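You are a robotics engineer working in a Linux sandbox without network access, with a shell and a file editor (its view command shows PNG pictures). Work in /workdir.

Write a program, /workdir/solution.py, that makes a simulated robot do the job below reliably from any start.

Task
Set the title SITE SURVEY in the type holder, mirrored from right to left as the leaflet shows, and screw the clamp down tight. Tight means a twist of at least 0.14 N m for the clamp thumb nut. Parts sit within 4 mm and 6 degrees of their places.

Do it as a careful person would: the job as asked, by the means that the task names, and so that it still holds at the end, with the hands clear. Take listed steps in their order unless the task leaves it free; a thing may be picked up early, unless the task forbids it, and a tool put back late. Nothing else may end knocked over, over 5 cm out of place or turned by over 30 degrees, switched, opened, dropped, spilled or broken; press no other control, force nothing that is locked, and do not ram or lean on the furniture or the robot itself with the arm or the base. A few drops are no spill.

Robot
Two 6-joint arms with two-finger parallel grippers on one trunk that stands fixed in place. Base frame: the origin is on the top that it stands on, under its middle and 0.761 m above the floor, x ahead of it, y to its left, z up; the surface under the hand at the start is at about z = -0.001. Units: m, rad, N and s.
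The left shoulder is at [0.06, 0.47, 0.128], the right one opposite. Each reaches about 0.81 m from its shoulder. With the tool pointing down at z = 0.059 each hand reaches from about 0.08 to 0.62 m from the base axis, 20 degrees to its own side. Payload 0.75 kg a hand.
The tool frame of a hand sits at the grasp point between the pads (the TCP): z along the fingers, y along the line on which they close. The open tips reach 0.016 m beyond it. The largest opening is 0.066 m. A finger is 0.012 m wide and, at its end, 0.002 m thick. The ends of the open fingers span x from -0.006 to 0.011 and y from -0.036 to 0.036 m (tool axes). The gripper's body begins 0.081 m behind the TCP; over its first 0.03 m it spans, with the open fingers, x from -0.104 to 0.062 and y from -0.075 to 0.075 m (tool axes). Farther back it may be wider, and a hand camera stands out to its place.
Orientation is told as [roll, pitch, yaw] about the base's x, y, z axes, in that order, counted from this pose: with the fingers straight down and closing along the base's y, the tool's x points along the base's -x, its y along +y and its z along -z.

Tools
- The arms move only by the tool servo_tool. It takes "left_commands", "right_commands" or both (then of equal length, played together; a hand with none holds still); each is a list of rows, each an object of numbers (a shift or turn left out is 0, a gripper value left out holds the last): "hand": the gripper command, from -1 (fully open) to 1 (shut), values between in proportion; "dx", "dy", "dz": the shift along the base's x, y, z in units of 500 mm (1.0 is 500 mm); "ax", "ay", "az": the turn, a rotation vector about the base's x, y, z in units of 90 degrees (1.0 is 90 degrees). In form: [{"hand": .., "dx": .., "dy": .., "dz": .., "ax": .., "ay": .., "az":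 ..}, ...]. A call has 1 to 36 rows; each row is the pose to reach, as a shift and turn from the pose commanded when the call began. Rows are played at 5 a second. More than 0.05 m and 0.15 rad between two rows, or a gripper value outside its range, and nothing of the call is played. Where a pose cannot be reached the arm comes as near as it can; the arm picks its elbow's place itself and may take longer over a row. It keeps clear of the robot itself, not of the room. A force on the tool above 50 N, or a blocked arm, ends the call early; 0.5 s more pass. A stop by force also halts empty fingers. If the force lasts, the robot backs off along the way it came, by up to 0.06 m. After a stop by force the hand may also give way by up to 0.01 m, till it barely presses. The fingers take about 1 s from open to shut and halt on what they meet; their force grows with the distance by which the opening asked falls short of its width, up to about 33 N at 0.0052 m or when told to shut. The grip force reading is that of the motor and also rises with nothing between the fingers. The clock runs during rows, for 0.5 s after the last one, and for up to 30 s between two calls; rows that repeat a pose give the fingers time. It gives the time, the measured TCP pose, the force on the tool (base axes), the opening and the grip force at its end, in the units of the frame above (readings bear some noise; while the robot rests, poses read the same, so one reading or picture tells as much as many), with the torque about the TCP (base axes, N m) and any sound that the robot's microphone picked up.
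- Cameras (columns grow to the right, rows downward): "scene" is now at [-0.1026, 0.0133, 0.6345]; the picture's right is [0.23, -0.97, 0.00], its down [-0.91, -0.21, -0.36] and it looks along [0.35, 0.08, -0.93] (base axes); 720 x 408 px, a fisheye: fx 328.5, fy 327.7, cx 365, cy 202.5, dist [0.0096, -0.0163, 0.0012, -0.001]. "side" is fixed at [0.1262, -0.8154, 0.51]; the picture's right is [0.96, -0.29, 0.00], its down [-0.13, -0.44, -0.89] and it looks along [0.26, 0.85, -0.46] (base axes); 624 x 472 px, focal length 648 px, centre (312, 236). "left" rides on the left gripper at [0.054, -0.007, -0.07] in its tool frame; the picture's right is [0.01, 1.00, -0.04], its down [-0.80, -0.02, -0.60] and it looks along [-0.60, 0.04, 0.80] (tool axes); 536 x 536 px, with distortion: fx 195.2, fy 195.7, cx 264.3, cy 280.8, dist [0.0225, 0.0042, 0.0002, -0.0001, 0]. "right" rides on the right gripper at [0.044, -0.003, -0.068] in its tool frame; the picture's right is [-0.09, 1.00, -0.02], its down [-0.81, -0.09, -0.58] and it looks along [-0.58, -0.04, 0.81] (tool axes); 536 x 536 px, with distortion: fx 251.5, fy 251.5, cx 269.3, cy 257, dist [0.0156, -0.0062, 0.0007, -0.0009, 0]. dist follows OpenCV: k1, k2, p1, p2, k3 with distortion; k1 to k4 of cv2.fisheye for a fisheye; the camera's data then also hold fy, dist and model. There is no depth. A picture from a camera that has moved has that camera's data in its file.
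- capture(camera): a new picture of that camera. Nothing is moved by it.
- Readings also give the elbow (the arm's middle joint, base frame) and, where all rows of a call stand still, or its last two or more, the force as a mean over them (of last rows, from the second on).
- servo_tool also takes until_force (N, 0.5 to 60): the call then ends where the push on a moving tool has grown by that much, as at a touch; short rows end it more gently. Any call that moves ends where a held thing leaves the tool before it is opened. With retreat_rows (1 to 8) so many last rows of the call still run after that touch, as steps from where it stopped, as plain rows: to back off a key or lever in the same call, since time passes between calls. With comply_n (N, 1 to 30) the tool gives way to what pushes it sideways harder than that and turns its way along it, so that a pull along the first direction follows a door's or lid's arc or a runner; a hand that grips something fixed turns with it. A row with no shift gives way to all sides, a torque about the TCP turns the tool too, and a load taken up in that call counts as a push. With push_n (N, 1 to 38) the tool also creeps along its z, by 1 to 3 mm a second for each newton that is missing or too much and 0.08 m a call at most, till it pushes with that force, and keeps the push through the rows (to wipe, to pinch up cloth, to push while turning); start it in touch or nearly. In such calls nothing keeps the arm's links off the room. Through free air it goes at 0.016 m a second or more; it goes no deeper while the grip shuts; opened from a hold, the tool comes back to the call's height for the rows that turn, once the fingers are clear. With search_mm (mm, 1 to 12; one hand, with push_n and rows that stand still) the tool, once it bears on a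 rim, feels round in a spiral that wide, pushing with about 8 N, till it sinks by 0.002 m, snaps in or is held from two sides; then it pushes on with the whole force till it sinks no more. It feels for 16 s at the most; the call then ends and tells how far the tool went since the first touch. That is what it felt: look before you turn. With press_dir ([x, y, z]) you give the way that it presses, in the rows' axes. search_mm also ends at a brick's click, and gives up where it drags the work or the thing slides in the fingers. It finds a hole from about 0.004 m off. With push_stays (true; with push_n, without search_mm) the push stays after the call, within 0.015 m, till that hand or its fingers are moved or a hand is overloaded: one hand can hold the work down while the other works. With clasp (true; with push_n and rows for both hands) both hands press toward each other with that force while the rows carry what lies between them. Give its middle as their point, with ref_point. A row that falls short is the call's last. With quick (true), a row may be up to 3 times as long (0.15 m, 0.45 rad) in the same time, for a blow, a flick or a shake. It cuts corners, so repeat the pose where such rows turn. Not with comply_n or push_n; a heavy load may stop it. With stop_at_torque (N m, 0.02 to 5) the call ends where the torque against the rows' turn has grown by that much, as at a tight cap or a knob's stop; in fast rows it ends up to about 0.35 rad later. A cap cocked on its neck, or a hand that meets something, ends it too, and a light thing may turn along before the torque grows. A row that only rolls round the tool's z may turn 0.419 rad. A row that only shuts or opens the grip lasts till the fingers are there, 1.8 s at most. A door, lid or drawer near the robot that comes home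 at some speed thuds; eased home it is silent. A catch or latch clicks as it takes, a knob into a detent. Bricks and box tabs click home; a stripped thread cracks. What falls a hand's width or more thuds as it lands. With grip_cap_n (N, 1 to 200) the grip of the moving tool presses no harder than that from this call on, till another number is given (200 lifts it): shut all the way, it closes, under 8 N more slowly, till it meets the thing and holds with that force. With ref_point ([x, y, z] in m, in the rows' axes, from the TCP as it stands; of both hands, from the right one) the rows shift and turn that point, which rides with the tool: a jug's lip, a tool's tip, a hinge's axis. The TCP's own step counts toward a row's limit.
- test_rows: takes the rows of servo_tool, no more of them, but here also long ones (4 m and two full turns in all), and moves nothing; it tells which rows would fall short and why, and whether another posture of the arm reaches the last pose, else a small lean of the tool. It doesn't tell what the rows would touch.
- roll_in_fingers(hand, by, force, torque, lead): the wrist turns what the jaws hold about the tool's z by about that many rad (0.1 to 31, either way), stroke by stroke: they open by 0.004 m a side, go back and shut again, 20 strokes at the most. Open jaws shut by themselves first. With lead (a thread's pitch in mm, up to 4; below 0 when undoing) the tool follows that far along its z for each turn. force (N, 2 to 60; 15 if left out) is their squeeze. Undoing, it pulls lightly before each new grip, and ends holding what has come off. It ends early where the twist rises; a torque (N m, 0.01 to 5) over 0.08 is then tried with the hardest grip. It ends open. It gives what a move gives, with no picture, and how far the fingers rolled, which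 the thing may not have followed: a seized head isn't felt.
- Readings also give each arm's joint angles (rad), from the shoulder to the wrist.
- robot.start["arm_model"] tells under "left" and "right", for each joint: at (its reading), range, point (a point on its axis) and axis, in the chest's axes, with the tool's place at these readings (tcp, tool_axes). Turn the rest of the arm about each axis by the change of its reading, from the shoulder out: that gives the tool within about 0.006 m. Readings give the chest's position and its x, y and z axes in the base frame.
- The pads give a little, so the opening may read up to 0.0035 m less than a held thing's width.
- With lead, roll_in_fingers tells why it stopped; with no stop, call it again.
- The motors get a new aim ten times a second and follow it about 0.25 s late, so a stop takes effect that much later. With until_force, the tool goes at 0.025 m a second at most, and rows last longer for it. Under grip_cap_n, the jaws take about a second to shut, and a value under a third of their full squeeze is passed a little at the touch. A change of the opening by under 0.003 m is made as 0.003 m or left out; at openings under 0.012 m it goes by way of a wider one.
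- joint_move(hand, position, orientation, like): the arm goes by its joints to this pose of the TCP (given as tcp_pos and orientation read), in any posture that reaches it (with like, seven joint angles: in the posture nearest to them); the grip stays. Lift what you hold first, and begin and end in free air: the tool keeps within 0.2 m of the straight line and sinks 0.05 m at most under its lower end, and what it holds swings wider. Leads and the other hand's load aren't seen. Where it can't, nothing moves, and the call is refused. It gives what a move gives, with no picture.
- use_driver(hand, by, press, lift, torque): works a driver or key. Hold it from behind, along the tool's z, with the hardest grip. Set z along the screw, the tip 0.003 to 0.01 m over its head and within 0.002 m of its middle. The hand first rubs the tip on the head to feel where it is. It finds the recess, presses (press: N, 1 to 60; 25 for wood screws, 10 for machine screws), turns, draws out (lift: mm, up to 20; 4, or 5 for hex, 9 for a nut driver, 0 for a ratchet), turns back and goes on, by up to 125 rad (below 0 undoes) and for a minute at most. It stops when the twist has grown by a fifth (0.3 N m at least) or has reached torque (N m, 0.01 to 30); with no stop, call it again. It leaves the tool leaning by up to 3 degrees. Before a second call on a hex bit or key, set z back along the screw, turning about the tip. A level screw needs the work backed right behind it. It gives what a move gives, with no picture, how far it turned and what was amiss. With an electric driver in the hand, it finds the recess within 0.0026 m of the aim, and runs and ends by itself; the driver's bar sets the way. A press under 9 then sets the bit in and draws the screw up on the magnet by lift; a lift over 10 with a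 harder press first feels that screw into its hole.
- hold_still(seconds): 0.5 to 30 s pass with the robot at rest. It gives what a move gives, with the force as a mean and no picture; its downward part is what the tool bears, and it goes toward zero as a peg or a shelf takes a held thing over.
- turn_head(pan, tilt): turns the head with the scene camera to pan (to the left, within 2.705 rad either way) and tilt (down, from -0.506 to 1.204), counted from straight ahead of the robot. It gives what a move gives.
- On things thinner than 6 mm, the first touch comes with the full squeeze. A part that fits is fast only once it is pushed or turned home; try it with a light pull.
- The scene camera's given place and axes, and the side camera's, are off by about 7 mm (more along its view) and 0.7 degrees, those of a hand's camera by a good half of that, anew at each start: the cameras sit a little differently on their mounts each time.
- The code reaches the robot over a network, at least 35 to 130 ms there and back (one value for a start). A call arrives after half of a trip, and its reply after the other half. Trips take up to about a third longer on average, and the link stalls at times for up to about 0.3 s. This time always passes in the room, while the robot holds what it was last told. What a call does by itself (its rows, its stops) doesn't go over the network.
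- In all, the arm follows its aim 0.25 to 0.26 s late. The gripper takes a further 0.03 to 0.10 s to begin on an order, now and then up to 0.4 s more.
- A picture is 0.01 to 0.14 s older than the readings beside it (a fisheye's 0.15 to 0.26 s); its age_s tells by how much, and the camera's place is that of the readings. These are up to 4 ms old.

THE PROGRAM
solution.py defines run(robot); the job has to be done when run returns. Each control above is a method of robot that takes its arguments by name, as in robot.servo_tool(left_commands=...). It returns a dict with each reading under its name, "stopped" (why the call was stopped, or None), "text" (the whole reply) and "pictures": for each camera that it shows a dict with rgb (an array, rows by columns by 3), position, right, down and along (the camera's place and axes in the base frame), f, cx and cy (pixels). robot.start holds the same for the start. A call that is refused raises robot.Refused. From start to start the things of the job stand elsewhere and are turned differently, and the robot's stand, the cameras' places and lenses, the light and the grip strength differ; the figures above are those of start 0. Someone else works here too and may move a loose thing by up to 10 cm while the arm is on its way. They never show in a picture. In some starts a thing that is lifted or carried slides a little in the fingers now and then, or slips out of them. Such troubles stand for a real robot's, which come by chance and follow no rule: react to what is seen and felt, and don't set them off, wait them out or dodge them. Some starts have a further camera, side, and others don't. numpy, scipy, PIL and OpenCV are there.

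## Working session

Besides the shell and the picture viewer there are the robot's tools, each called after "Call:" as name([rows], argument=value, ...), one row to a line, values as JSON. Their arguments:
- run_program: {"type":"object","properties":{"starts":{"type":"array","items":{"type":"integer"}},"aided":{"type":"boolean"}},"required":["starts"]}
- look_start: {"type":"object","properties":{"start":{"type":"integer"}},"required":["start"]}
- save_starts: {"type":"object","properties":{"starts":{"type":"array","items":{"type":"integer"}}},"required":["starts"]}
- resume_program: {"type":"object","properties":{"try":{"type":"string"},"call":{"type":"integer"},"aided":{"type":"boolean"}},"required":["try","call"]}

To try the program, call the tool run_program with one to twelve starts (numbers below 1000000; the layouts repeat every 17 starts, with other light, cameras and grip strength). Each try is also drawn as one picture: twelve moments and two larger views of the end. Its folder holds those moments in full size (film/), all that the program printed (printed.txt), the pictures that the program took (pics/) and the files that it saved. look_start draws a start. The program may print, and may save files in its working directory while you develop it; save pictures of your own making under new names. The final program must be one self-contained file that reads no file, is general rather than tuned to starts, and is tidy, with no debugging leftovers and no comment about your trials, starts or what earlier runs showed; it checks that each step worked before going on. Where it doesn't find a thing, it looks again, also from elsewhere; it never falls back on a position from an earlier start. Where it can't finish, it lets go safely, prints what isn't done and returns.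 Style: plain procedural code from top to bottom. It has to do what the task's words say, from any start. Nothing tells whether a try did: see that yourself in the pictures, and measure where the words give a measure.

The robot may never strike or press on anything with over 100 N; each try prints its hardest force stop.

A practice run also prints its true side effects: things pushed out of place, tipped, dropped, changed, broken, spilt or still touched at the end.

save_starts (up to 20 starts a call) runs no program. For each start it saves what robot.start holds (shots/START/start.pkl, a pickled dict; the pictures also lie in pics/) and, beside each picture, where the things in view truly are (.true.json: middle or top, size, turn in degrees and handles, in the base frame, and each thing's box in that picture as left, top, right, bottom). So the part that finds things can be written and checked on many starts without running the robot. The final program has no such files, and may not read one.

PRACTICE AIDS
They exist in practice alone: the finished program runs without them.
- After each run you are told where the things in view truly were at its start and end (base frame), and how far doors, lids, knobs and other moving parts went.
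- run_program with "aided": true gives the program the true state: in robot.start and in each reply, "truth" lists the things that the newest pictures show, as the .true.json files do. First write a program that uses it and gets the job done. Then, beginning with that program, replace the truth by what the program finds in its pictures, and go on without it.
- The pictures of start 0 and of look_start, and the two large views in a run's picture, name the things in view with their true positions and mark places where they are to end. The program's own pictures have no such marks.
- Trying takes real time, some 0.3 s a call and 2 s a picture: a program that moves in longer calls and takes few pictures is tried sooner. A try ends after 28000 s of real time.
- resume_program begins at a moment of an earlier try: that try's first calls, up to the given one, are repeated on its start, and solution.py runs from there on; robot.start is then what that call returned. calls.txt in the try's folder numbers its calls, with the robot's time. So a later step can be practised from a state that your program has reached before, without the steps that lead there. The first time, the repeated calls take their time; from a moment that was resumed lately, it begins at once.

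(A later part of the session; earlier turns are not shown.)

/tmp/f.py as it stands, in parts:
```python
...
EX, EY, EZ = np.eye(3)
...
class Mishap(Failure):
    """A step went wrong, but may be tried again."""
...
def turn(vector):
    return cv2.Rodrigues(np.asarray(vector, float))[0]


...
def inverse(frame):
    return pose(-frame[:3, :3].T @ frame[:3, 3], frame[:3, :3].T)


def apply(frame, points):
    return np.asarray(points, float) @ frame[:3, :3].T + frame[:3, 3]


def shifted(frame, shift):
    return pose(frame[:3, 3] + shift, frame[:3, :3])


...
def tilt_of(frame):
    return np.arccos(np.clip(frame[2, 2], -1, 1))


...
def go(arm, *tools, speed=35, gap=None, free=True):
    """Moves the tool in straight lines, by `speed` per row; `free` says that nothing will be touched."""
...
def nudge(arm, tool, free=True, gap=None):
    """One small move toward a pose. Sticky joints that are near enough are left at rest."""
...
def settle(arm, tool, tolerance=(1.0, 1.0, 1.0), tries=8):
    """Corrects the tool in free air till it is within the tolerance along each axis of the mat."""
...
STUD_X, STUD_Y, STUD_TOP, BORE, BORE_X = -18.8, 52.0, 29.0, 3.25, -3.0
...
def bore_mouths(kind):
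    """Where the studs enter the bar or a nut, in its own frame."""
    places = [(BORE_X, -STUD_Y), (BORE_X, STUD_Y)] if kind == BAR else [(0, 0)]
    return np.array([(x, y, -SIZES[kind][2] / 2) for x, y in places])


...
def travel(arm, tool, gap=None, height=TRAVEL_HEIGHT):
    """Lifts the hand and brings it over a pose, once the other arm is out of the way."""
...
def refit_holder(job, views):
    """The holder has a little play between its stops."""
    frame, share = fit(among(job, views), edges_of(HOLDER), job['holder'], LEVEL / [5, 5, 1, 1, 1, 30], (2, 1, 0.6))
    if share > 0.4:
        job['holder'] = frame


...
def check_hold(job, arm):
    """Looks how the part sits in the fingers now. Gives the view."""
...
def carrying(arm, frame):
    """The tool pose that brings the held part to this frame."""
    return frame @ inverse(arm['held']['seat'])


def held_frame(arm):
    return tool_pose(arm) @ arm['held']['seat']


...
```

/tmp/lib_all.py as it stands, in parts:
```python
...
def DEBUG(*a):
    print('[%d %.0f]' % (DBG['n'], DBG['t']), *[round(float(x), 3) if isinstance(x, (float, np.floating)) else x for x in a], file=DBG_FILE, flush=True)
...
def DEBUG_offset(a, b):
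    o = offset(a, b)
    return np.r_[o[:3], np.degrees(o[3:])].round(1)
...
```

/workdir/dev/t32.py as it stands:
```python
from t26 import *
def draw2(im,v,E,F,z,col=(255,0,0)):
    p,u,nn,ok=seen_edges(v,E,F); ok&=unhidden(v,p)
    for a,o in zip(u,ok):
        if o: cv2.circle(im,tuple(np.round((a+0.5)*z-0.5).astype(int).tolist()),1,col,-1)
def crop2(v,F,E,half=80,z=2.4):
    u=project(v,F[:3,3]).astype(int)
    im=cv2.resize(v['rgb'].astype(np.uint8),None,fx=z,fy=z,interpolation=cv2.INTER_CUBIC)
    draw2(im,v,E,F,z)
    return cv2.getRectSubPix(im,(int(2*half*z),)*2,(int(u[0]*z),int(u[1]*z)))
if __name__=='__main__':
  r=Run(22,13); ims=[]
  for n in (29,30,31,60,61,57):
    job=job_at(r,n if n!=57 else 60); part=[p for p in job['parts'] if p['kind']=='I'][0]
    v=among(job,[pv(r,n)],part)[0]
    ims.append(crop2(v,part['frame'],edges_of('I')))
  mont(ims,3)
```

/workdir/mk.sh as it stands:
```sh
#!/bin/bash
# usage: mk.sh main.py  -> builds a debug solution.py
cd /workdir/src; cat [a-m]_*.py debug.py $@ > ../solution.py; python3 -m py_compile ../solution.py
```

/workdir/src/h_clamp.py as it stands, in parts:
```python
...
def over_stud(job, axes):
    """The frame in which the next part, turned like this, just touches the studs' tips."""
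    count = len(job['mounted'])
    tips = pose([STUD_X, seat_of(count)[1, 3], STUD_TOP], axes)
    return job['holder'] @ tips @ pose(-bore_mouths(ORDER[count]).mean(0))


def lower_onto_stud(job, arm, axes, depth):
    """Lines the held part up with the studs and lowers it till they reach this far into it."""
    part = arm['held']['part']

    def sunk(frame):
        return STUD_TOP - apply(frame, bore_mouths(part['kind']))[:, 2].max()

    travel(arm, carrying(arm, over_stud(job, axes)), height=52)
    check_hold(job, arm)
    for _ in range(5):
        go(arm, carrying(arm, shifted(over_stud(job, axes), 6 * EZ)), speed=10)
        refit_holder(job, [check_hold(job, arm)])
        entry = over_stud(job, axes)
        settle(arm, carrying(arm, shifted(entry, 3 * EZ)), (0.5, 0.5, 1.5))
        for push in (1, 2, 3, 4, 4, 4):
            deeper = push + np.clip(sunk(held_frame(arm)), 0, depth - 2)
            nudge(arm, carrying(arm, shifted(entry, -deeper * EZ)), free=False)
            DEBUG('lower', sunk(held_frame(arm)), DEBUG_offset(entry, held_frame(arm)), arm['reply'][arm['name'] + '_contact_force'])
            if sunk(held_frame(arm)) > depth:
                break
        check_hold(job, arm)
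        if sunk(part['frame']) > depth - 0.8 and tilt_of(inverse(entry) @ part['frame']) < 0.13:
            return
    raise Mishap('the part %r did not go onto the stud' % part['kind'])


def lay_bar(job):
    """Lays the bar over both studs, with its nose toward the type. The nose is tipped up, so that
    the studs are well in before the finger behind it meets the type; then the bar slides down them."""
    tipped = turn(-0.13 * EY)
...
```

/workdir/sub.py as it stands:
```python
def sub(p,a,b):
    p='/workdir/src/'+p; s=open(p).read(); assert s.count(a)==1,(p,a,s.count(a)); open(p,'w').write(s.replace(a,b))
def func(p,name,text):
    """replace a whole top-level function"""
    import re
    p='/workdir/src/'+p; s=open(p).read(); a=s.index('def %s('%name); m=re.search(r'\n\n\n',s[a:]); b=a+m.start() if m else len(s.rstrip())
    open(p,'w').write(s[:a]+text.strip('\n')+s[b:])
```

Call:
run_program(starts=[121,138,122,132,125,133])

```text
start 121: the program ran to its end; ended at 1249 s after 989 calls; force stops 0; side effects: none; picture: runs/041_start121/film.png
truly, at the start (base frame, m): brass s letter middle [0.253, 0.007, 0.01], turned 5.0 degrees; brass i letter middle [0.416, 0.092, 0.01], turned -137.0 degrees; brass t letter middle [0.51, 0.145, 0.01], turned 89.0 degrees; brass e letter middle [0.4, -0.223, 0.01], turned 21.0 degrees; word spacer middle [0.252, 0.115, 0.008], turned -134.0 degrees; brass s letter middle [0.254, -0.161, 0.01], turned 45.0 degrees; brass u letter middle [0.207, -0.065, 0.003], turned 65.0 degrees; brass r letter middle [0.427, -0.353, 0.01], turned -37.0 degrees; brass v letter middle [0.362, 0.263, 0.01], turned 58.0 degrees; brass e letter middle [0.229, -0.219, 0.01], turned 129.0 degrees; brass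 y letter middle [0.327, 0.253, 0.01], turned -152.0 degrees; type clamp bar middle [0.289, -0.049, 0.008], turned -91.0 degrees; clamp thumb nut middle [0.333, 0.075, 0.008], turned 121.0 degrees; clamp thumb nut middle [0.318, -0.378, 0.008], turned 75.0 degrees; type holder middle [0.439, -0.051, 0.013], turned -91.0 degrees; type job board middle [0.393, -0.05, -0.001], turned -91.0 degrees
truly, at the end (base frame, m): brass s letter middle [0.398, -0.053, 0.019], turned -91.0 degrees; brass i letter middle [0.397, -0.105, 0.019], turned -91.0 degrees; brass t letter middle [0.397, -0.091, 0.019], turned -91.0 degrees; brass e letter middle [0.397, -0.077, 0.019], turned -91.0 degrees; word spacer middle [0.397, -0.065, 0.017], turned -91.0 degrees; brass s letter middle [0.397, -0.117, 0.019], turned 89.0 degrees; brass u letter middle [0.398, -0.038, 0.019], turned -91.0 degrees; brass r letter middle [0.398, -0.022, 0.019], turned -91.0 degrees; brass v letter middle [0.398, -0.005, 0.019], turned -91.0 degrees; brass e letter middle [0.398, 0.01, 0.019], turned -91.0 degrees; brass y letter middle [0.399, 0.025, 0.019], turned -91.0 degrees; type clamp bar middle [0.372, -0.045, 0.012], turned -91.0 degrees; clamp thumb nut middle [0.369, -0.095, 0.025], turned -2.0 degrees; clamp thumb nut middle [0.37, 0.005, 0.025], turned -21.0 degrees; brass l letter middle [0.342, -0.307, 0.009], turned -91.0 degrees; summary sheet middle [0.33, -0.605, -0.007], its own corners [[0.222, -0.744, -0.007], [0.438, -0.744, -0.006], [0.437, -0.465, -0.007], [0.221, -0.465, -0.007]], 100% lying open
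truly, parts that move: appendix page stack edge turns from 0 (shut) to 40 (open) degrees: 0 at the start, 0 to 0 on the way, 0 at the end; appendix page stack middle turns from 0 (shut) to 40 (open) degrees: -0 at the start, -0 to -0 on the way, -0 at the end
Looking again, because the right arm was stopped: stopped in row 5 (right hand): the held thing left the tool; the commanded pose is now the measured one
Looking again, because the part 'bar' did not go onto the stud
done

start 138: the program ran to its end; ended at 855 s after 619 calls; force stops 0; side effects: none; picture: runs/041_start138/film.png
truly, at the start (base frame, m): brass s letter middle [0.253, 0.007, 0.01], turned 5.0 degrees; brass i letter middle [0.416, 0.092, 0.01], turned -137.0 degrees; brass t letter middle [0.51, 0.145, 0.01], turned 89.0 degrees; brass e letter middle [0.4, -0.223, 0.01], turned 21.0 degrees; word spacer middle [0.252, 0.115, 0.008], turned -134.0 degrees; brass s letter middle [0.254, -0.161, 0.01], turned 45.0 degrees; brass u letter middle [0.218, -0.071, 0.007], turned 64.0 degrees; brass r letter middle [0.427, -0.353, 0.01], turned -37.0 degrees; brass v letter middle [0.362, 0.263, 0.01], turned 58.0 degrees; brass e letter middle [0.229, -0.219, 0.01], turned 129.0 degrees; brass y letter middle [0.327, 0.253, 0.01], turned -152.0 degrees; type clamp bar middle [0.289, -0.049, 0.008], turned -91.0 degrees; clamp thumb nut middle [0.333, 0.075, 0.008], turned 121.0 degrees; clamp thumb nut middle [0.318, -0.378, 0.008], turned 75.0 degrees; type holder middle [0.439, -0.051, 0.013], turned -91.0 degrees; type job board middle [0.393, -0.05, -0.001], turned -91.0 degrees
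truly, at the end (base frame, m): brass s letter middle [0.402, -0.058, 0.019], turned -91.0 degrees; brass i letter middle [0.402, -0.11, 0.019], turned -91.0 degrees; brass t letter middle [0.402, -0.096, 0.019], turned -91.0 degrees; brass e letter middle [0.403, 0.005, 0.019], turned -91.0 degrees; word spacer middle [0.402, -0.071, 0.017], turned -91.0 degrees; brass s letter middle [0.401, -0.122, 0.019], turned 89.0 degrees; brass u letter middle [0.402, -0.043, 0.019], turned -91.0 degrees; brass r letter middle [0.403, -0.027, 0.019], turned -91.0 degrees; brass v letter middle [0.403, -0.011, 0.019], turned -91.0 degrees; brass e letter middle [0.402, -0.082, 0.019], turned -91.0 degrees; brass y letter middle [0.403, 0.019, 0.019], turned -91.0 degrees; type clamp bar middle [0.377, -0.05, 0.012], turned -91.0 degrees; clamp thumb nut middle [0.374, -0.1, 0.025], turned -2.0 degrees; clamp thumb nut middle [0.375, -0.001, 0.025], turned -20.0 degrees; brass l letter middle [0.346, -0.312, 0.009], turned -91.0 degrees; summary sheet middle [0.33, -0.605, -0.007], its own corners [[0.222, -0.744, -0.007], [0.438, -0.744, -0.006], [0.437, -0.465, -0.007], [0.221, -0.465, -0.007]], 100% lying open
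truly, parts that move: appendix page stack edge turns from 0 (shut) to 40 (open) degrees: 0 at the start, 0 to 0 on the way, 0 at the end; appendix page stack middle turns from 0 (shut) to 40 (open) degrees: -0 at the start, -0 to -0 on the way, -0 at the end
done

start 122: the program ran to its end; ended at 800 s after 626 calls; force stops 0; side effects: none; picture: runs/041_start122/film.png
truly, at the start (base frame, m): brass s letter middle [0.202, -0.015, 0.011], turned -175.0 degrees; brass i letter middle [0.306, 0.242, 0.017], turned -41.0 degrees; brass t letter middle [0.352, 0.156, 0.017], turned -77.0 degrees; brass e letter middle [0.316, 0.18, 0.017], turned -54.0 degrees; word spacer middle [0.503, 0.254, 0.014], turned -131.0 degrees; brass s letter middle [0.476, -0.095, 0.017], turned -5.0 degrees; brass u letter middle [0.269, 0.308, 0.017], turned -174.0 degrees; brass r letter middle [0.19, -0.19, 0.011], turned 95.0 degrees; brass v letter middle [0.433, -0.116, 0.017], turned 176.0 degrees; brass e letter middle [0.47, -0.312, 0.017], turned 6.0 degrees; brass y letter middle [0.213, 0.136, 0.011], turned -73.0 degrees; type clamp bar middle [0.295, 0.043, 0.015], turned 78.0 degrees; clamp thumb nut middle [0.373, 0.355, 0.015], turned 128.0 degrees; clamp thumb nut middle [0.34, -0.099, 0.015], turned -91.0 degrees; type holder middle [0.439, 0.027, 0.019], turned -93.0 degrees; type job board middle [0.392, 0.03, 0.005], turned -93.0 degrees
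truly, at the end (base frame, m): brass s letter middle [0.397, -0.044, 0.026], turned 87.0 degrees; brass i letter middle [0.398, -0.032, 0.026], turned 87.0 degrees; brass t letter middle [0.399, -0.018, 0.026], turned -93.0 degrees; brass e letter middle [0.405, 0.085, 0.026], turned -93.0 degrees; word spacer middle [0.4, 0.009, 0.024], turned 87.0 degrees; brass s letter middle [0.401, 0.021, 0.026], turned 87.0 degrees; brass u letter middle [0.402, 0.037, 0.026], turned -93.0 degrees; brass r letter middle [0.403, 0.053, 0.026], turned -93.0 degrees; brass v letter middle [0.404, 0.07, 0.026], turned -93.0 degrees; brass e letter middle [0.399, -0.003, 0.026], turned -93.0 degrees; brass y letter middle [0.406, 0.1, 0.026], turned -93.0 degrees; type clamp bar middle [0.376, 0.031, 0.019], turned -93.0 degrees; clamp thumb nut middle [0.376, 0.081, 0.032], turned -45.0 degrees; clamp thumb nut middle [0.37, -0.02, 0.032], turned -12.0 degrees; cover letter middle [0.305, -0.522, 0.0], its own corners [[0.189, -0.654, 0.0], [0.405, -0.667, 0.0], [0.421, -0.389, 0.0], [0.205, -0.376, 0.0]], 100% lying open; summary sheet middle [0.304, -0.52, 0.0], its own corners [[0.19, -0.655, 0.0], [0.406, -0.664, 0.0], [0.418, -0.386, 0.0], [0.202, -0.377, -0.001]], 100% lying open
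truly, parts that move: appendix page stack edge turns from 0 (shut) to 40 (open) degrees: 0 at the start, 0 to 0 on the way, 0 at the end; appendix page stack middle turns from 0 (shut) to 40 (open) degrees: -0 at the start, -0 to -0 on the way, -0 at the end
done

start 132: the program ran to its end; ended at 1022 s after 698 calls; force stops 0; side effects: none; picture: runs/041_start132/film.png
truly, at the start (base frame, m): brass s letter middle [0.281, -0.222, 0.017], turned 106.0 degrees; brass i letter middle [0.18, 0.247, 0.004], turned -118.0 degrees; brass t letter middle [0.212, 0.078, 0.017], turned -73.0 degrees; brass e letter middle [0.282, -0.151, 0.017], turned 124.0 degrees; word spacer middle [0.456, 0.251, 0.015], turned -160.0 degrees; brass s letter middle [0.454, -0.242, 0.017], turned 14.0 degrees; brass u letter middle [0.361, 0.339, 0.017], turned 157.0 degrees; brass r letter middle [0.265, -0.101, 0.017], turned -129.0 degrees; brass v letter middle [0.382, -0.104, 0.017], turned -4.0 degrees; brass e letter middle [0.322, -0.272, 0.017], turned -33.0 degrees; brass y letter middle [0.345, 0.236, 0.017], turned 119.0 degrees; type clamp bar middle [0.266, 0.027, 0.016], turned 96.0 degrees; clamp thumb nut middle [0.262, 0.144, 0.016], turned -80.0 degrees; clamp thumb nut middle [0.184, -0.125, 0.01], turned 171.0 degrees; brass l letter middle [0.329, -0.227, 0.017], turned -89.0 degrees; type holder middle [0.415, 0.045, 0.02], turned -89.0 degrees
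truly, at the end (base frame, m): brass s letter middle [0.378, -0.031, 0.027], turned -89.0 degrees; brass i letter middle [0.378, -0.019, 0.027], turned 91.0 degrees; brass t letter middle [0.378, -0.007, 0.027], turned -89.0 degrees; brass e letter middle [0.376, 0.097, 0.027], turned -89.0 degrees; word spacer middle [0.377, 0.02, 0.025], turned 91.0 degrees; brass s letter middle [0.377, 0.032, 0.027], turned 91.0 degrees; brass u letter middle [0.377, 0.048, 0.027], turned -89.0 degrees; brass r letter middle [0.376, 0.064, 0.027], turned -89.0 degrees; brass v letter middle [0.376, 0.081, 0.027], turned -89.0 degrees; brass e letter middle [0.377, 0.008, 0.027], turned -89.0 degrees; brass y letter middle [0.376, 0.112, 0.027], turned -89.0 degrees; type clamp bar middle [0.351, 0.042, 0.019], turned -89.0 degrees; clamp thumb nut middle [0.347, 0.093, 0.033], turned -2.0 degrees; clamp thumb nut middle [0.349, -0.009, 0.033], turned 172.0 degrees; cover letter middle [0.325, -0.513, 0.001], its own corners [[0.22, -0.655, 0.0], [0.436, -0.65, 0.001], [0.43, -0.372, 0.001], [0.214, -0.376, 0.0]], 100% lying open; summary sheet middle [0.324, -0.512, 0.0], its own corners [[0.222, -0.656, 0.0], [0.438, -0.647, 0.0], [0.427, -0.369, 0.0], [0.211, -0.377, 0.0]], 100% lying open
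truly, parts that move: appendix page stack edge turns from 0 (shut) to 40 (open) degrees: 0 at the start, 0 to 0 on the way, 0 at the end
Looking again, because the part 'S' is no longer where it was
done

start 125: the program ran to its end; ended at 856 s after 662 calls; force stops 0; side effects: none; picture: runs/041_start125/film.png
truly, at the start (base frame, m): brass s letter middle [0.316, -0.001, 0.007], turned -123.0 degrees; brass i letter middle [0.419, 0.333, 0.007], turned -57.0 degrees; brass t letter middle [0.399, 0.445, 0.007], turned -118.0 degrees; brass e letter middle [0.309, -0.161, 0.007], turned 53.0 degrees; word spacer middle [0.185, 0.31, -0.001], turned -120.0 degrees; brass s letter middle [0.253, 0.024, 0.007], turned -134.0 degrees; brass u letter middle [0.217, 0.423, 0.007], turned -57.0 degrees; brass r letter middle [0.406, -0.198, 0.007], turned -47.0 degrees; brass v letter middle [0.285, 0.229, 0.007], turned -67.0 degrees; brass e letter middle [0.409, 0.012, 0.007], turned 9.0 degrees; brass y letter middle [0.346, 0.468, 0.007], turned 62.0 degrees; type clamp bar middle [0.268, 0.128, 0.006], turned -95.0 degrees; clamp thumb nut middle [0.321, 0.396, 0.006], turned -104.0 degrees; clamp thumb nut middle [0.186, 0.216, 0.0], turned -59.0 degrees; brass l letter middle [0.353, -0.134, 0.007], turned -86.0 degrees; type holder middle [0.425, 0.138, 0.01], turned -86.0 degrees
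truly, at the end (base frame, m): brass s letter middle [0.389, 0.125, 0.017], turned -86.0 degrees; brass i letter middle [0.392, 0.075, 0.017], turned -86.0 degrees; brass t letter middle [0.391, 0.087, 0.017], turned -86.0 degrees; brass e letter middle [0.384, 0.189, 0.017], turned -86.0 degrees; word spacer middle [0.389, 0.113, 0.015], turned 94.0 degrees; brass s letter middle [0.393, 0.063, 0.017], turned -86.0 degrees; brass u letter middle [0.388, 0.141, 0.017], turned -86.0 degrees; brass r letter middle [0.386, 0.157, 0.017], turned -86.0 degrees; brass v letter middle [0.385, 0.174, 0.017], turned -86.0 degrees; brass e letter middle [0.39, 0.101, 0.017], turned -86.0 degrees; brass y letter middle [0.383, 0.205, 0.017], turned -86.0 degrees; type clamp bar middle [0.363, 0.134, 0.009], turned -86.0 degrees; clamp thumb nut middle [0.356, 0.184, 0.023], turned 115.0 degrees; clamp thumb nut middle [0.363, 0.083, 0.023], turned 141.0 degrees; cover letter middle [0.362, -0.424, -0.009], its own corners [[0.264, -0.57, -0.009], [0.48, -0.555, -0.009], [0.46, -0.277, -0.009], [0.245, -0.292, -0.01]], 100% lying open; summary sheet middle [0.361, -0.423, -0.01], its own corners [[0.266, -0.571, -0.01], [0.481, -0.552, -0.009], [0.457, -0.274, -0.01], [0.242, -0.293, -0.01]], 100% lying open
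truly, parts that move: appendix page stack edge turns from 0 (shut) to 40 (open) degrees: 0 at the start, 0 to 0 on the way, 0 at the end; appendix page stack middle turns from 0 (shut) to 40 (open) degrees: -0 at the start, -0 to -0 on the way, -0 at the end
Looking again, because the part 'S' is no longer where it was
done

start 133: the program ran to its end; ended at 1088 s after 810 calls; force stops 0; side effects: none; picture: runs/041_start133/film.png
truly, at the start (base frame, m): brass s letter middle [0.286, -0.07, 0.016], turned -130.0 degrees; brass i letter middle [0.268, 0.369, 0.016], turned -49.0 degrees; brass t letter middle [0.212, 0.184, 0.016], turned 167.0 degrees; brass e letter middle [0.438, -0.133, 0.016], turned 149.0 degrees; word spacer middle [0.31, 0.231, 0.014], turned 19.0 degrees; brass s letter middle [0.422, -0.229, 0.016], turned 39.0 degrees; brass u letter middle [0.448, 0.216, 0.016], turned 9.0 degrees; brass r letter middle [0.173, 0.039, 0.011], turned 25.0 degrees; brass v letter middle [0.347, -0.065, 0.016], turned -56.0 degrees; brass e letter middle [0.41, -0.119, 0.016], turned 18.0 degrees; brass y letter middle [0.217, 0.043, 0.016], turned 31.0 degrees; type clamp bar middle [0.261, 0.072, 0.015], turned -98.0 degrees; clamp thumb nut middle [0.295, 0.183, 0.015], turned -84.0 degrees; clamp thumb nut middle [0.243, -0.171, 0.015], turned -56.0 degrees; brass l letter middle [0.316, -0.202, 0.016], turned -91.0 degrees; brass a letter middle [0.45, -0.099, 0.016], turned -91.0 degrees
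truly, at the end (base frame, m): brass s letter middle [0.371, 0.049, 0.026], turned -91.0 degrees; brass i letter middle [0.37, -0.001, 0.026], turned 89.0 degrees; brass t letter middle [0.37, 0.011, 0.026], turned -91.0 degrees; brass e letter middle [0.371, 0.025, 0.026], turned -91.0 degrees; word spacer middle [0.371, 0.037, 0.024], turned -91.0 degrees; brass s letter middle [0.37, -0.012, 0.026], turned 89.0 degrees; brass u letter middle [0.372, 0.064, 0.026], turned -91.0 degrees; brass r letter middle [0.372, 0.08, 0.026], turned -91.0 degrees; brass v letter middle [0.372, 0.096, 0.026], turned -91.0 degrees; brass e letter middle [0.372, 0.113, 0.026], turned -91.0 degrees; brass y letter middle [0.373, 0.128, 0.026], turned -92.0 degrees; type clamp bar middle [0.346, 0.059, 0.019], turned -91.0 degrees; clamp thumb nut middle [0.345, 0.108, 0.032], turned 39.0 degrees; clamp thumb nut middle [0.343, 0.01, 0.032], turned -69.0 degrees; cover letter middle [0.301, -0.497, 0.0], its own corners [[0.192, -0.635, 0.0], [0.408, -0.638, 0.0], [0.411, -0.359, 0.001], [0.195, -0.356, 0.0]], 100% lying open; summary sheet middle [0.3, -0.496, 0.0], its own corners [[0.193, -0.636, 0.0], [0.409, -0.635, 0.0], [0.407, -0.356, 0.0], [0.191, -0.357, 0.0]], 100% lying open
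truly, parts that move: appendix page stack edge turns from 0 (shut) to 40 (open) degrees: 0 at the start, 0 to 0 on the way, 0 at the end; appendix page stack middle turns from 0 (shut) to 40 (open) degrees: -0 at the start, -0 to -0 on the way, -0 at the end
Looking again, because the left arm was stopped: stopped in row 6 (left hand): the held thing left the tool; the commanded pose is now the measured one
Looking again, because the left arm was stopped: stopped in row 6 (left hand): the held thing left the tool; the commanded pose is now the measured one
done
```

```bash
cd /workdir && grep -a "grid chi 3" -B2 runs/041_start121/log.txt | tr -s ' ' | cut -c1-150 | head -30; W=150 ./lg 41 121 | grep -v "checkpoint" | sed -n "/MOVE 'bar'/,/MISHAP/p" | head -62
```

```text
[40 151] grid [-0.47 0.45 1.19] [-0.04 -0.01 0.05] [0.07 0.04 0.05]
[40 151] grid chi 0.1 3.767
[40 151] grid chi 3 2.949
--
[53 221] grid [-0.34 0.82 1.75] [ 0.06 -0.13 -0.03] [0.07 0.05 0.02]
[53 221] grid chi 0.1 8.573
[53 221] grid chi 3 7.373
--
[56 234] grid [ 1.29 -0.09 -0.49] [ 0.3 -0.29 0.23] [0.05 0.05 0.02]
[56 234] grid chi 0.1 8.434
[56 234] grid chi 3 5.641
--
[58 240] grid [-0.56 -0.64 -2.18] [-0.36 0.3 -0.11] [0.05 0.04 0.02]
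[58 240] grid chi 0.1 20.476
[58 240] grid chi 3 18.912
--
[87 337] grid [-0.9 -0.47 0.28] [0.05 0. 0.26] [0.07 0.05 0.03]
[87 337] grid chi 0.1 3.405
[87 337] grid chi 3 0.305
[88 339] grid [ 0.9 1. -0.22] [ 0.1 -0.12 -0.38] [0.07 0.05 0.03]
[88 339] grid chi 0.1 5.223
[88 339] grid chi 3 0.925
--
[109 429] grid [-0.16 0.6 1.65] [-0.05 0.15 -0.08] [0.06 0.08 0.09]
[109 429] grid chi 0.1 6.145
[109 429] grid chi 3 5.619
--
[122 498] grid [ 0.33 0.87 -1.72] [ 0.27 -0.21 -0.05] [0.23 0.4 0.51]
[122 498] grid chi 0.1 3.78
[122 498] grid chi 3 3.218
[182 806] MOVE 'bar' right cost 0.997 lean [0.03 7.45] j3 [1.46 1.25] opening 46.1 [-107.96 0.04 10.09] to [-16.02 -0.51 36.36]
[183 810] relocate 'bar' 0.876 [-0.1 -0.1 0 0 0 -0.]
[184 812] relocate 'bar' 0.892 [-0.1 0.1 0 0 0 0.]
[184 816] gripped 28.951 30.1 32.9 [-0.2 -0.2 -0.5 0.1 0.4 -0.1]
[185 816] seat 0.893 [-0.3 -0.3 -1 -0.3 0.1 0.] moved [-0.6 -0.2 0 -0.1 0 -0.1]
[186 818] hold 0.839 [0 0 0 0 0.1 -0.] at [-14.5 -0.4 50.7 -0.3 -7 -0.] gap 27.7 
[187 819] hold 0.852 [-0.1 -0.1 -0.2 0 0.2 -0.] at [-16.2 -0.3 39.2 0 -7.5 -0.2] gap 27.7 
[187 819] refit 0.948 [0.4 -0.5 0 0 0 0.]
[187 822] lower 0.535 [0.3 0.2 -0.5 0 0 -0.] [-3.2, -4.5, 2.8]
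[187 823] lower 0.64 [0.3 0.2 -0.6 0 0 -0.] [-2.3, -3.7, 4.0]
[187 823] lower 0.64 [0.3 0.2 -0.6 0 0 -0.] [-2.8, -4.3, 3.5]
[187 824] lower 0.64 [0.3 0.2 -0.6 0 0 -0.] [-3.3, -3.9, 3.9]
[187 825] lower 0.744 [0.3 0.2 -0.7 0 0 -0.] [-3.4, -4.5, 4.5]
[187 826] lower 0.744 [0.3 0.2 -0.7 0 0 -0.] [-3.1, -4.4, 4.2]
[188 826] hold 0.846 [0 0 -0.2 0 0.4 -0.] at [-15.6 0 32.2 0.2 -7.4 0.1] gap 27.7 
[189 827] hold 0.824 [0.1 0 0.3 0 -0.3 0.1] at [-16 -1.8 37.3 -0.7 -7.2 -0.1] gap 27.7 
[189 827] refit 0.949 [0.4 -0.5 0 0 0 0.]
[189 831] lower -0.664 [0.2 0.7 0.6 0 -0.1 0.1] [0.0, 0.3, 3.0]
[189 831] lower -0.559 [0.2 0.7 0.5 0 -0.1 0.1] [1.1, 1.1, 3.3]
[189 832] lower -0.559 [0.2 0.7 0.5 0 -0.1 0.1] [0.4, 0.9, 5.2]
[189 833] lower -0.455 [0.2 0.7 0.4 0 -0.1 0.1] [-3.2, -3.9, 4.6]
[189 834] lower -0.455 [0.2 0.7 0.4 0 -0.1 0.1] [-2.1, -3.6, 3.9]
[189 834] lower -0.453 [0.2 0.7 0.4 0 -0.1 -0.] [-2.3, -4.0, 4.7]
[190 834] hold 0.86 [-0.1 0 -0.2 0 0.3 -0.1] at [-15.5 0.2 33.4 0.1 -7.4 0.3] gap 27.7 
[191 835] hold 0.866 [0.1 0 0.1 0 -0.1 0.] at [-16 -0.8 36.6 -0.5 -7.1 -0.1] gap 27.7 
[191 835] refit 0.955 [0.4 -0.5 0 0 0 -0.]
[191 838] lower -1.856 [1.5 1.6 1.4 0.5 -0.3 -0.3] [-3.2, -4.3, 3.5]
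[191 839] lower -1.805 [1.1 1.6 1.4 0.4 -0.2 -0.] [-2.1, -2.0, 3.8]
[191 840] lower -1.595 [0.9 1.7 1.2 0.4 -0.2 -0.] [-0.5, 0.1, 4.3]
[191 841] lower -1.469 [0.6 1.5 1.2 0.3 -0.2 -0.] [-6.0, -8.6, 4.7]
[191 842] lower -1.469 [0.6 1.5 1.2 0.3 -0.2 -0.] [-6.3, -8.1, 6.6]
[191 842] lower -1.346 [0.6 1.5 1.2 0.2 -0.2 -0.] [-5.5, -8.7, 5.9]
[192 842] hold 0.906 [0 0.1 0.2 0 0.1 0.1] at [-15 0.9 33.6 0.1 -7.6 -0.] gap 27.7 
[193 843] hold 0.874 [0 -0.1 -0.2 0 0.2 -0.] at [-16 -0.6 36 -0.3 -7.3 -0.1] gap 27.7 
[193 843] refit 0.956 [0.5 -0.5 0 0 0 -0.]
[193 844] lower 0.783 [0 -0.1 -1 0.2 -0.3 0.] [5.4, 8.5, 2.9]
[193 845] lower 0.721 [0 0.1 -1 0.3 -0.3 0.] [-1.5, -2.3, 4.1]
[193 846] lower 0.721 [0 0.1 -1 0.3 -0.3 0.] [-1.6, -1.8, 4.4]
[193 846] lower 0.721 [0 0.1 -1 0.3 -0.3 0.] [-3.2, -1.7, 4.7]
[193 847] lower 0.721 [0 0.1 -1 0.3 -0.3 0.] [-2.2, -2.4, 5.4]
[193 848] lower 0.721 [0 0.1 -1 0.3 -0.3 0.] [-1.6, -1.1, 4.7]
[194 848] hold 0.838 [-0.1 0 -0.2 0 0.4 -0.1] at [-15.6 0 32 0.5 -7.8 0.1] gap 27.7 
[195 849] hold 0.781 [0 -0.1 -0.3 0 0.2 0.] at [-15.6 -0.4 37.8 0 -7.4 -0.1] gap 27.7 
[195 849] refit 0.88 [0.4 -0.5 0 0 0 -0.1]
[195 851] lower -0.013 [-0.1 0.4 -0.3 0.3 0.1 0.1] [5.1, 8.5, 4.0]
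[195 852] lower -0.008 [-0.1 0.4 -0.3 0.3 0 0.1] [1.1, 1.2, 4.7]
[195 853] lower -0.008 [-0.1 0.4 -0.3 0.3 0 0.1] [-1.6, -1.2, 5.3]
[195 854] lower -0.008 [-0.1 0.4 -0.3 0.3 0 0.1] [-1.1, -1.5, 6.6]
[195 854] lower -0.008 [-0.1 0.4 -0.3 0.3 0 0.1] [-1.6, -0.9, 6.7]
[195 855] lower -0.008 [-0.1 0.5 -0.3 0.3 0 0.1] [-1.3, -0.4, 5.5]
[196 855] hold 0.867 [0 0.1 0.2 0.1 0.5 -0.] at [-15.8 0.2 32.2 0.6 -7.4 0.1] gap 27.7 
[196 855] MISHAP the part 'bar' did not go onto the stud
[224 936] MOVE 'bar' right cost 0.999 lean [0.06 7.45] j3 [1.46 1.25] opening 46.1 [-109.27 0.89 10.11] to [-15.93 -0.37 36.36]
[225 940] relocate 'bar' 0.862 [0 0 0 0 0 0.]
[226 941] relocate 'bar' 0.881 [0 0.2 0 0 0 -0.]
[226 944] gripped 28.957 30.1 32.9 [-0.2 0.4 -0.3 0.3 0 0.1]
[227 944] seat 0.88 [-0.8 -0.3 -0.7 0.1 0 0.2] moved [-0.5 0 0 0.1 0 -0.]
[228 946] hold 0.852 [0.1 0.1 0.2 0 -0.2 -0.] at [-15.5 -0.9 50 -0.5 -7.2 -0.1] gap 27.7 
[229 947] hold 0.82 [0 -0.1 -0.3 0 0.3 -0.1] at [-15.9 -0.5 39.3 0.2 -7.2 0.1] gap 27.7 
[229 947] refit 0.873 [0.4 -0.4 0 0 0 0.1]
[229 949] lower 0.91 [-0.6 0.1 -1.1 0.2 0.4 -0.] [-2.6, -4.6, 1.4]
[229 950] lower 1.846 [-0.7 0.3 -2.1 0.2 0.5 -0.] [-3.9, -5.3, 0.6]
```

```bash
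cd /workdir/dev && python3 - <<'EOF'
from t32 import *
r=Run(41,121); last={}
for n in sorted(r.views):
    a=r.views[n]['arm']; o=a['cal'][:2]
    if n>21 and a['name'] in last and np.linalg.norm(o-last[a['name']])>1.3: print(n,a['name'],o-last[a['name']])
    last[a['name']]=o
EOF
cd ..; W=130 ./lg 41 121 "MOVE\|MISHAP\|checkpoint" | tail -22; cat mkres.sh src/x_res.py
```

```text
162 left [1.23 1.08]
173 left [-1.54 -0.06]
176 left [ 1.77 -0.11]
244 left [-0.04  1.54]
246 left [-1.31  1.  ]
247 left [-0.28  1.54]
248 left [-1.51  1.54]
249 right [-3.78  6.26]
263 right [-1.72 -0.19]
[135 554] checkpoint 387
[135 554] MOVE 'R' right cost 0.433 lean [0 0.] j3 [1.9 0.85] opening 37.0 [40.17 -316.48 11.6] to [10.47 21.24 21.]
[142 588] checkpoint 409
[142 588] MOVE 'V' left cost 0.553 lean [8 8.] j3 [1.98 0.85] opening 37.0 [-37.1 327.59 11.6] to [10.48 38.55 21.]
[149 636] checkpoint 445
[149 636] MOVE 'E' right cost 0.55 lean [4.84 5.] j3 [2.43 0.96] opening 37.0 [-210.28 -204.3 0.53] to [-140 120 6.8]
[155 665] MOVE 'E' left cost 3.329 lean [45 45.] j3 [1.3 1.87] opening 37.0 [-140.61 120.71 6.8] to [-140 120 11.6]
[161 705] MOVE 'E' left cost 0.518 lean [4 4.] j3 [1.57 0.85] opening 37.0 [-138.02 120 11.6] to [10.61 54.41 21.]
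[171 758] checkpoint 537
[171 758] MOVE 'Y' left cost 0.426 lean [0 0.] j3 [2.07 0.85] opening 37.0 [-72.7 316.68 11.6] to [10.93 70.09 21.]
[179 795] checkpoint 571
[182 806] MOVE 'bar' right cost 0.997 lean [0.03 7.45] j3 [1.46 1.25] opening 46.1 [-107.96 0.04 10.09] to [-16.02 -0.51 36.36]
[196 855] MISHAP the part 'bar' did not go onto the stud
[196 855] checkpoint 647
[221 924] checkpoint 704
[224 936] MOVE 'bar' right cost 0.999 lean [0.06 7.45] j3 [1.46 1.25] opening 46.1 [-109.27 0.89 10.11] to [-15.93 -0.37 36.36]
[232 963] checkpoint 737
[232 963] MOVE 'nut' right cost 0.578 lean [4 4.] j3 [2.36 0.82] opening 38.0 [-73.38 -343.9 10.] to [-18.45 51.64 39.]
[240 992] checkpoint 762
[248 1108] checkpoint 870
[248 1108] MOVE 'nut' right cost 0.831 lean [12 12.] j3 [0.79 1.51] opening 38.0 [-63.69 130.12 10.] to [-18.94 -52.38 39.]
[260 1158] checkpoint 920
#!/bin/bash
# mkres.sh MAIN RUN START CALL
cd /workdir; ./mk.sh $1; cd dev
python3 - $2 $3 $4 <<'P'
import sys,pickle,base64,zlib
from t32 import *
r=Run(sys.argv[1],sys.argv[2])
c=int(sys.argv[3])
job=pickle.loads(r.D['checkpoints'][c])
if 'first_tones' not in job:
    job['first_tones']=overview([pv(r,n) for n in range(1,21)])[0]
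job['first_tones']=(np.round(job['first_tones']*64)/64).astype(np.float32)
open('/workdir/solution.py','a').write('\nDEBUG_STATE=%r\nDBG["calls"]=%d\n'%(base64.b64encode(zlib.compress(pickle.dumps(job))).decode(),c))
P


DEBUG_next = next_step
def next_step(job):
    if len(job['mounted']) > DBG['goal'] and not job['mounted'] is None: raise Failure('TEST OK')
    DEBUG_next(job)

def run(robot):
    robot = DEBUG_Spy(robot)
    job = DEBUG_resume(robot)
    DBG['goal'] = len(job['mounted'])
    for arm in job['arms']:
        if arm['held']: arm['held'].setdefault('edges', part_edges(arm['held']['part']))
    try:
        work(robot, job)
        print('done')
    except Failure as failure:
        print('Not done:', failure, len(job['mounted']), job['tight'])
        free_hands(job)
    finally:
        DEBUG_end()
    for arm in job['arms']:
        park(arm)
```

```bash
cd /workdir && W=120 ./lg 41 121 | sed -n "/checkpoint 762/,/checkpoint 870/p" | awk '/twist/{printf "%s:%s ", $4,$5; next}{print}'; grep -a "\] grid \[" runs/041_start121/log.txt | grep "^\[24[1-9]" | tr -s ' ' | cut -c1-70; cd dev; python3 - <<'EOF'
from t32 import *
r=Run(41,121)
print(' | '.join('%d %s'%(e['t'],np.array(e['f']).round().astype(int)) for e in r.D['log'] if 1000<e['t']<1108 and np.linalg.norm(e['f'])>13))
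EOF
```

```text
[240 992] checkpoint 762
[241 1006] nut 33.167 0.913 [0.1 0.] 
[242 1007] nut 32.085 0.832 [0.1 0.7] 
[242 1009] grip [2 0.7 18.5] 19.6 0.08
[242 1012] stroke 0.08
[243 1017] nut 31.819 0.845 [0.3 0.9] 
[243 1025] grip [3.5 0.5 13.5] 19.9 0.08
[243 1028] stroke 0.04
[244 1033] nut 31.06 0.837 [0 1.] 
[244 1035] grip [2 0.6 18.5] 19.9 0.08
[244 1038] stroke 0.08
[245 1042] nut 30.294 0.875 [0 1.] 
[245 1049] grip [4.2 0.3 18.6] 20.2 0.08
[245 1052] stroke 0.08
[246 1057] nut 29.451 0.877 [-0.3 1.] 
[246 1059] grip [5.1 0.3 19.8] 19.3 0.08
-2.3:0.04 -2.0:0.05 -1.7:0.02 -1.4:0.03 -1.1:0.02 -0.8:0.04 -0.5:0.02 -0.2:0.03 0.1:0.0 0.4:-0.03 0.7:0.02 1.0:-0.04 1.3:0.0 1.6:0.01 1.9:0.01 2.2:0.03 2.5:0.02 [247 1076] nut 28.592 0.869 [-0.4 1.] 
[247 1081] grip [4.1 0.6 20.1] 19.9 0.08
-2.3:0.05 -2.0:0.0 -1.7:0.02 -1.4:0.02 -1.1:0.06 -0.8:0.04 -0.5:0.01 -0.2:0.03 0.1:0.02 0.4:0.04 0.7:0.02 1.0:0.04 1.3:0.0 1.6:0.0 1.9:0.01 2.2:0.01 2.5:-0.01 [248 1099] nut 27.776 0.881 [-0.4 1.] 
[248 1103] grip [4.3 0.6 19.9] 18.5 0.08
-2.3:0.03 -2.0:0.1 -1.9:0.17 -1.8:0.28 [248 1108] checkpoint 870
[241 1006] grid [-0.29 -0.15 -0.62] [ 0.22 0.06 -0.75] [0.06 0.04 0.03
[242 1007] grid [ 0.79 0.23 -0.34] [0.05 0.04 0.76] [0.05 0.03 0.02]
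[243 1017] grid [-0.11 0.12 -0.27] [ 0.06 0.05 -0.02] [0.05 0.03 0.02]
[244 1033] grid [-0.04 -1.39 1. ] [ 0.06 0.04 -0.75] [0.05 0.03 0.02]
[245 1042] grid [-0.22 -0.13 -0.19] [-0.06 0. -0.17] [0.05 0.03 0.02]
[246 1057] grid [ 1.43 -1.23 -0.31] [0.07 0.02 0.58] [0.05 0.03 0.02]
[247 1076] grid [ 0.2 -1.42 -0.13] [ 0.04 0.03 -0.71] [0.05 0.03 0.02]
[248 1099] grid [ 1.65 -1.86 -0.17] [-0.05 -0.03 0.76] [0.05 0.03 0.02
[249 1118] grid [ 4.04 -6.56 -0.27] [ 0.08 0.02 -0.04] [0.05 0.06 0.04
1000 [ 11 -16   1] | 1002 [ 11 -14   0] | 1005 [ 10 -15   1] | 1006 [  8 -12   0] | 1009 [  8 -12   2] | 1012 [  9 -12   2] | 1013 [ 10 -14  -1] | 1017 [  9 -11  -1] | 1018 [ 10 -15  -2] | 1018 [ 11 -14   0] | 1019 [ 10 -14  -1] | 1020 [ 11 -15  -1] | 1021 [-9 13 -1] | 1021 [-10  14  -1] | 1024 [ 10 -14   1] | 1028 [  9 -13   0] | 1029 [  7 -11   0] | 1032 [ 10 -16   0] | 1042 [  6 -11  -2] | 1046 [  7 -11  -1] | 1049 [  8 -13   3] | 1052 [  9 -12   1] | 1053 [  9 -14   0] | 1056 [ 10 -14   1] | 1059 [  9 -12   2] | 1062 [-9 12 -3] | 1063 [-8 11 -2] | 1064 [-10  12  -4] | 1066 [-9 11 -3] | 1069 [  9 -15   1] | 1070 [  7 -12   2] | 1073 [  9 -14  -1] | 1076 [  9 -14  -1] | 1077 [  8 -13  -1] | 1084 [-9 11 -2] | 1087 [-9 12 -2] | 1091 [  9 -14   3] | 1093 [  8 -11   1] | 1106 [-8 12 -2]
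```

```bash
cd /workdir && python3 - <<'EOF'
from sub import *
func('h_clamp.py','lower_onto_stud','''
def lower_onto_stud(job, arm, axes, depth):
    """Lines the held part up with the studs and lowers it till they reach this far into it. Where it
    bears on their tips, it feels round for the way in."""
    part = arm['held']['part']

    def sunk(frame):
        return STUD_TOP - apply(frame, bore_mouths(part['kind']))[:, 2].max()

    travel(arm, carrying(arm, over_stud(job, axes)), height=52)
    check_hold(job, arm)
    for attempt in range(5):
        go(arm, carrying(arm, shifted(over_stud(job, axes), 6 * EZ)), speed=10)
        refit_holder(job, [check_hold(job, arm)])
        entry, reached = over_stud(job, axes), 0
        settle(arm, carrying(arm, shifted(entry, 3 * EZ)), (0.5, 0.5, 1.5))
        for step in range(8):
            aside = 1.5 * (step > 2 and reached < 1.2) * turn((1.3 * step + 2.4 * attempt) * EZ) @ EX
            deeper = min(step + 1, 4) + np.clip(reached, 0, depth - 2)
            nudge(arm, carrying(arm, shifted(entry, aside - deeper * EZ)), free=False)
            DEBUG('lower', sunk(held_frame(arm)), DEBUG_offset(entry, held_frame(arm)), arm['reply'][arm['name'] + '_contact_force'], aside)
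            reached = sunk(held_frame(arm))
            if reached > depth:
                break
        check_hold(job, arm)
        if sunk(part['frame']) > depth - 0.8 and tilt_of(inverse(entry) @ part['frame']) < 0.13:
            return
    raise Mishap('the part %r did not go onto the stud' % part['kind'])
''')
sub('x_res.py',"    for arm in job['arms']:\n        if arm['held']","    for arm in job['arms']:\n        arm.setdefault('failed_grips', [])\n        if arm['held']")
EOF
sed -n '/^def lower_onto_stud/,/^def lay_bar/p' src/h_clamp.py | tail -8; ./mkres.sh x_res.py 41 121 571; W=100 ./lg 37 112 "MOVE 'nut\|MOVE 'bar\|MISHAP\|checkpoint" | tail -11
```

```text
                break
        check_hold(job, arm)
        if sunk(part['frame']) > depth - 0.8 and tilt_of(inverse(entry) @ part['frame']) < 0.13:
            return
    raise Mishap('the part %r did not go onto the stud' % part['kind'])


def lay_bar(job):
[113 502] MOVE 'bar' left cost 0.931 lean [0.42 7.45] j3 [1.71 1.5] opening 46.1 [-109.19 10.66 11.4
[121 540] checkpoint 378
[121 540] MOVE 'nut' left cost 0.351 lean [0 0.] j3 [1.86 1.58] opening 38.0 [-150.95 22.11 10.] to 
[129 569] checkpoint 405
[139 691] checkpoint 506
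[139 691] MOVE 'nut' right cost 1.113 lean [16 16.] j3 [0.87 0.77] opening 38.0 [129.58 -148.25 10.]
[153 761] MISHAP the part 'nut' did not go onto the stud
[153 761] checkpoint 588
[176 820] checkpoint 642
[176 820] MOVE 'nut' left cost 0.619 lean [0 0.] j3 [0.89 1.13] opening 38.0 [-69.54 -130.47 10.] to
[184 855] checkpoint 666
```

Call:
resume_program(try="041_start121", call=571)

```text
start 121: the program ran to its end; ended at 919 s after 111 calls; force stops 0; side effects: none; picture: runs/042_start121/film.png
truly, at the start (base frame, m): brass s letter middle [0.253, 0.007, 0.01], turned 5.0 degrees; brass i letter middle [0.416, 0.092, 0.01], turned -137.0 degrees; brass t letter middle [0.51, 0.145, 0.01], turned 89.0 degrees; brass e letter middle [0.4, -0.223, 0.01], turned 21.0 degrees; word spacer middle [0.252, 0.115, 0.008], turned -134.0 degrees; brass s letter middle [0.254, -0.161, 0.01], turned 45.0 degrees; brass u letter middle [0.207, -0.065, 0.003], turned 65.0 degrees; brass r letter middle [0.427, -0.353, 0.01], turned -37.0 degrees; brass v letter middle [0.362, 0.263, 0.01], turned 58.0 degrees; brass e letter middle [0.229, -0.219, 0.01], turned 129.0 degrees; brass y letter middle [0.327, 0.253, 0.01], turned -152.0 degrees; type clamp bar middle [0.289, -0.049, 0.008], turned -91.0 degrees; clamp thumb nut middle [0.333, 0.075, 0.008], turned 121.0 degrees; clamp thumb nut middle [0.318, -0.378, 0.008], turned 75.0 degrees; type holder middle [0.439, -0.051, 0.013], turned -91.0 degrees; type job board middle [0.393, -0.05, -0.001], turned -91.0 degrees
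truly, at the end (base frame, m): brass s letter middle [0.403, -0.061, 0.019], turned -91.0 degrees; brass i letter middle [0.402, -0.111, 0.019], turned -91.0 degrees; brass t letter middle [0.402, -0.099, 0.019], turned -91.0 degrees; brass e letter middle [0.402, -0.085, 0.019], turned -91.0 degrees; word spacer middle [0.402, -0.073, 0.017], turned -91.0 degrees; brass s letter middle [0.402, -0.122, 0.019], turned 89.0 degrees; brass u letter middle [0.403, -0.045, 0.019], turned -91.0 degrees; brass r letter middle [0.403, -0.029, 0.019], turned -91.0 degrees; brass v letter middle [0.404, -0.013, 0.019], turned -91.0 degrees; brass e letter middle [0.404, 0.002, 0.019], turned -91.0 degrees; brass y letter middle [0.404, 0.017, 0.019], turned -91.0 degrees; type clamp bar middle [0.378, -0.05, 0.012], turned -91.0 degrees; clamp thumb nut middle [0.334, 0.075, 0.008], turned 121.0 degrees; clamp thumb nut middle [0.318, -0.378, 0.008], turned 75.0 degrees; brass l letter middle [0.346, -0.312, 0.009], turned -91.0 degrees; summary sheet middle [0.33, -0.605, -0.007], its own corners [[0.222, -0.744, -0.007], [0.438, -0.744, -0.006], [0.437, -0.465, -0.007], [0.221, -0.465, -0.007]], 100% lying open
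truly, parts that move: appendix page stack edge turns from 0 (shut) to 40 (open) degrees: 0 at the start, 0 to 0 on the way, 0 at the end; appendix page stack middle turns from 0 (shut) to 40 (open) degrees: -0 at the start, -0 to -0 on the way, -0 at the end
Not done: TEST OK 12 0
```

```bash
cd /workdir && W=130 ./lg 42 121 "lower\|hold\|SET\|MISHAP"; ./mkres.sh x_res.py 37 112 506
```

```text
[20 842] holder 0.807 [0.5 -0.5 0 0 0 -0.]
[22 857] SET 'Y' 0.852 [0.1 0.2 0.1 0.1 0 -0.] 0.883 
[29 879] hold 0.854 [0 0.1 0.3 0 -0.2 0.] at [-15.4 -0.6 49.3 -0.5 -7.2 -0.1] gap 27.7 
[30 880] hold 0.789 [0 -0.1 -0.4 -0.1 0.4 -0.1] at [-15.8 -0.8 37.6 -0.2 -7.1 0.1] gap 27.7 
[30 887] lower -1.59 [0.2 -0.1 1.6 0 0.2 -0.1] [-2.7, -4.5, 2.3] [0 0 0.]
[30 887] lower 0.93 [-0.2 0.4 -1.2 0.3 0.1 -0.] [6.1, 8.1, 4.3] [0 0 0.]
[30 888] lower 0.83 [-0.1 0.4 -1.1 0.3 -0.1 -0.] [-2.7, -3.3, 3.3] [0 0 0.]
[30 889] lower 0.91 [-0.2 0.3 -1.4 0.6 -0.4 0.] [6.1, 9.6, 4.1] [-1.09 -1.03 0.]
[30 890] lower 1.063 [-0.1 0.2 -1.3 0.3 -0.8 -0.1] [-1.4, -1.8, 2.7] [0.7 -1.33 0.]
[30 890] lower 0.996 [-0.2 0.3 -1.2 0.3 -0.2 0.2] [-8.6, -9.5, 1.7] [1.46 0.32 0.]
[30 891] lower 0.871 [-0.1 0.4 -1.2 0.4 -0.1 0.1] [-6.3, -8.9, 4.4] [0.08 1.5 0.]
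[30 892] lower 0.917 [-0.2 0.4 -1.3 0.4 0 -0.1] [-2.7, -3.4, 6.0] [-1.42 0.48 0.]
[31 892] hold 0.825 [-0.1 0 -0.3 0 0.7 -0.1] at [-15.8 0.1 31.9 0.9 -7.4 0.] gap 27.7 
[32 893] hold 0.798 [-0.2 0 0.4 0 -0.2 0.] at [-15 -1.9 36.8 -0.5 -7.5 -0.2] gap 27.7 
[32 896] lower -0.921 [0.2 0.6 0.9 0.1 0 -0.1] [0.5, 0.5, 4.7] [0 0 0.]
[32 897] lower 0.889 [0.3 -0.3 -0.9 -0.1 -0.1 -0.1] [4.1, 6.9, 0.9] [0 0 0.]
[32 898] lower 1.017 [0.2 -0.1 -1 0 0 0.] [-1.8, -1.4, 2.7] [0 0 0.]
[32 898] lower 1.019 [0.2 -0.1 -1 0 -0.1 0.] [-2.0, -0.9, 3.9] [1.5 0.03 0.]
[32 899] lower 1.088 [0.3 0 -1.1 -0.1 0 -0.] [-7.9, -11.7, 5.2] [0.38 1.45 0.]
[32 900] lower 2.045 [-0.4 0.3 -2.2 0.1 0.1 -0.] [4.4, 7.0, 2.7] [-1.3 0.75 0.]
[32 901] lower 2.15 [-0.4 0.3 -2.3 0.1 0.1 -0.] [0.6, 0.9, 5.8] [0 0 0.]
[32 902] lower 2.093 [-0.4 0.3 -2.3 0.2 0 -0.] [-0.1, 1.1, 4.7] [0 0 0.]
[33 902] hold 0.859 [0.1 0 -0.2 0.1 0.6 0.2] at [-16.1 0 30.7 0.6 -7.3 -0.1] gap 27.7 
[35 911] SET 'bar' 0.897 [0 0.2 0.5 0.2 0 -0.] False 
```

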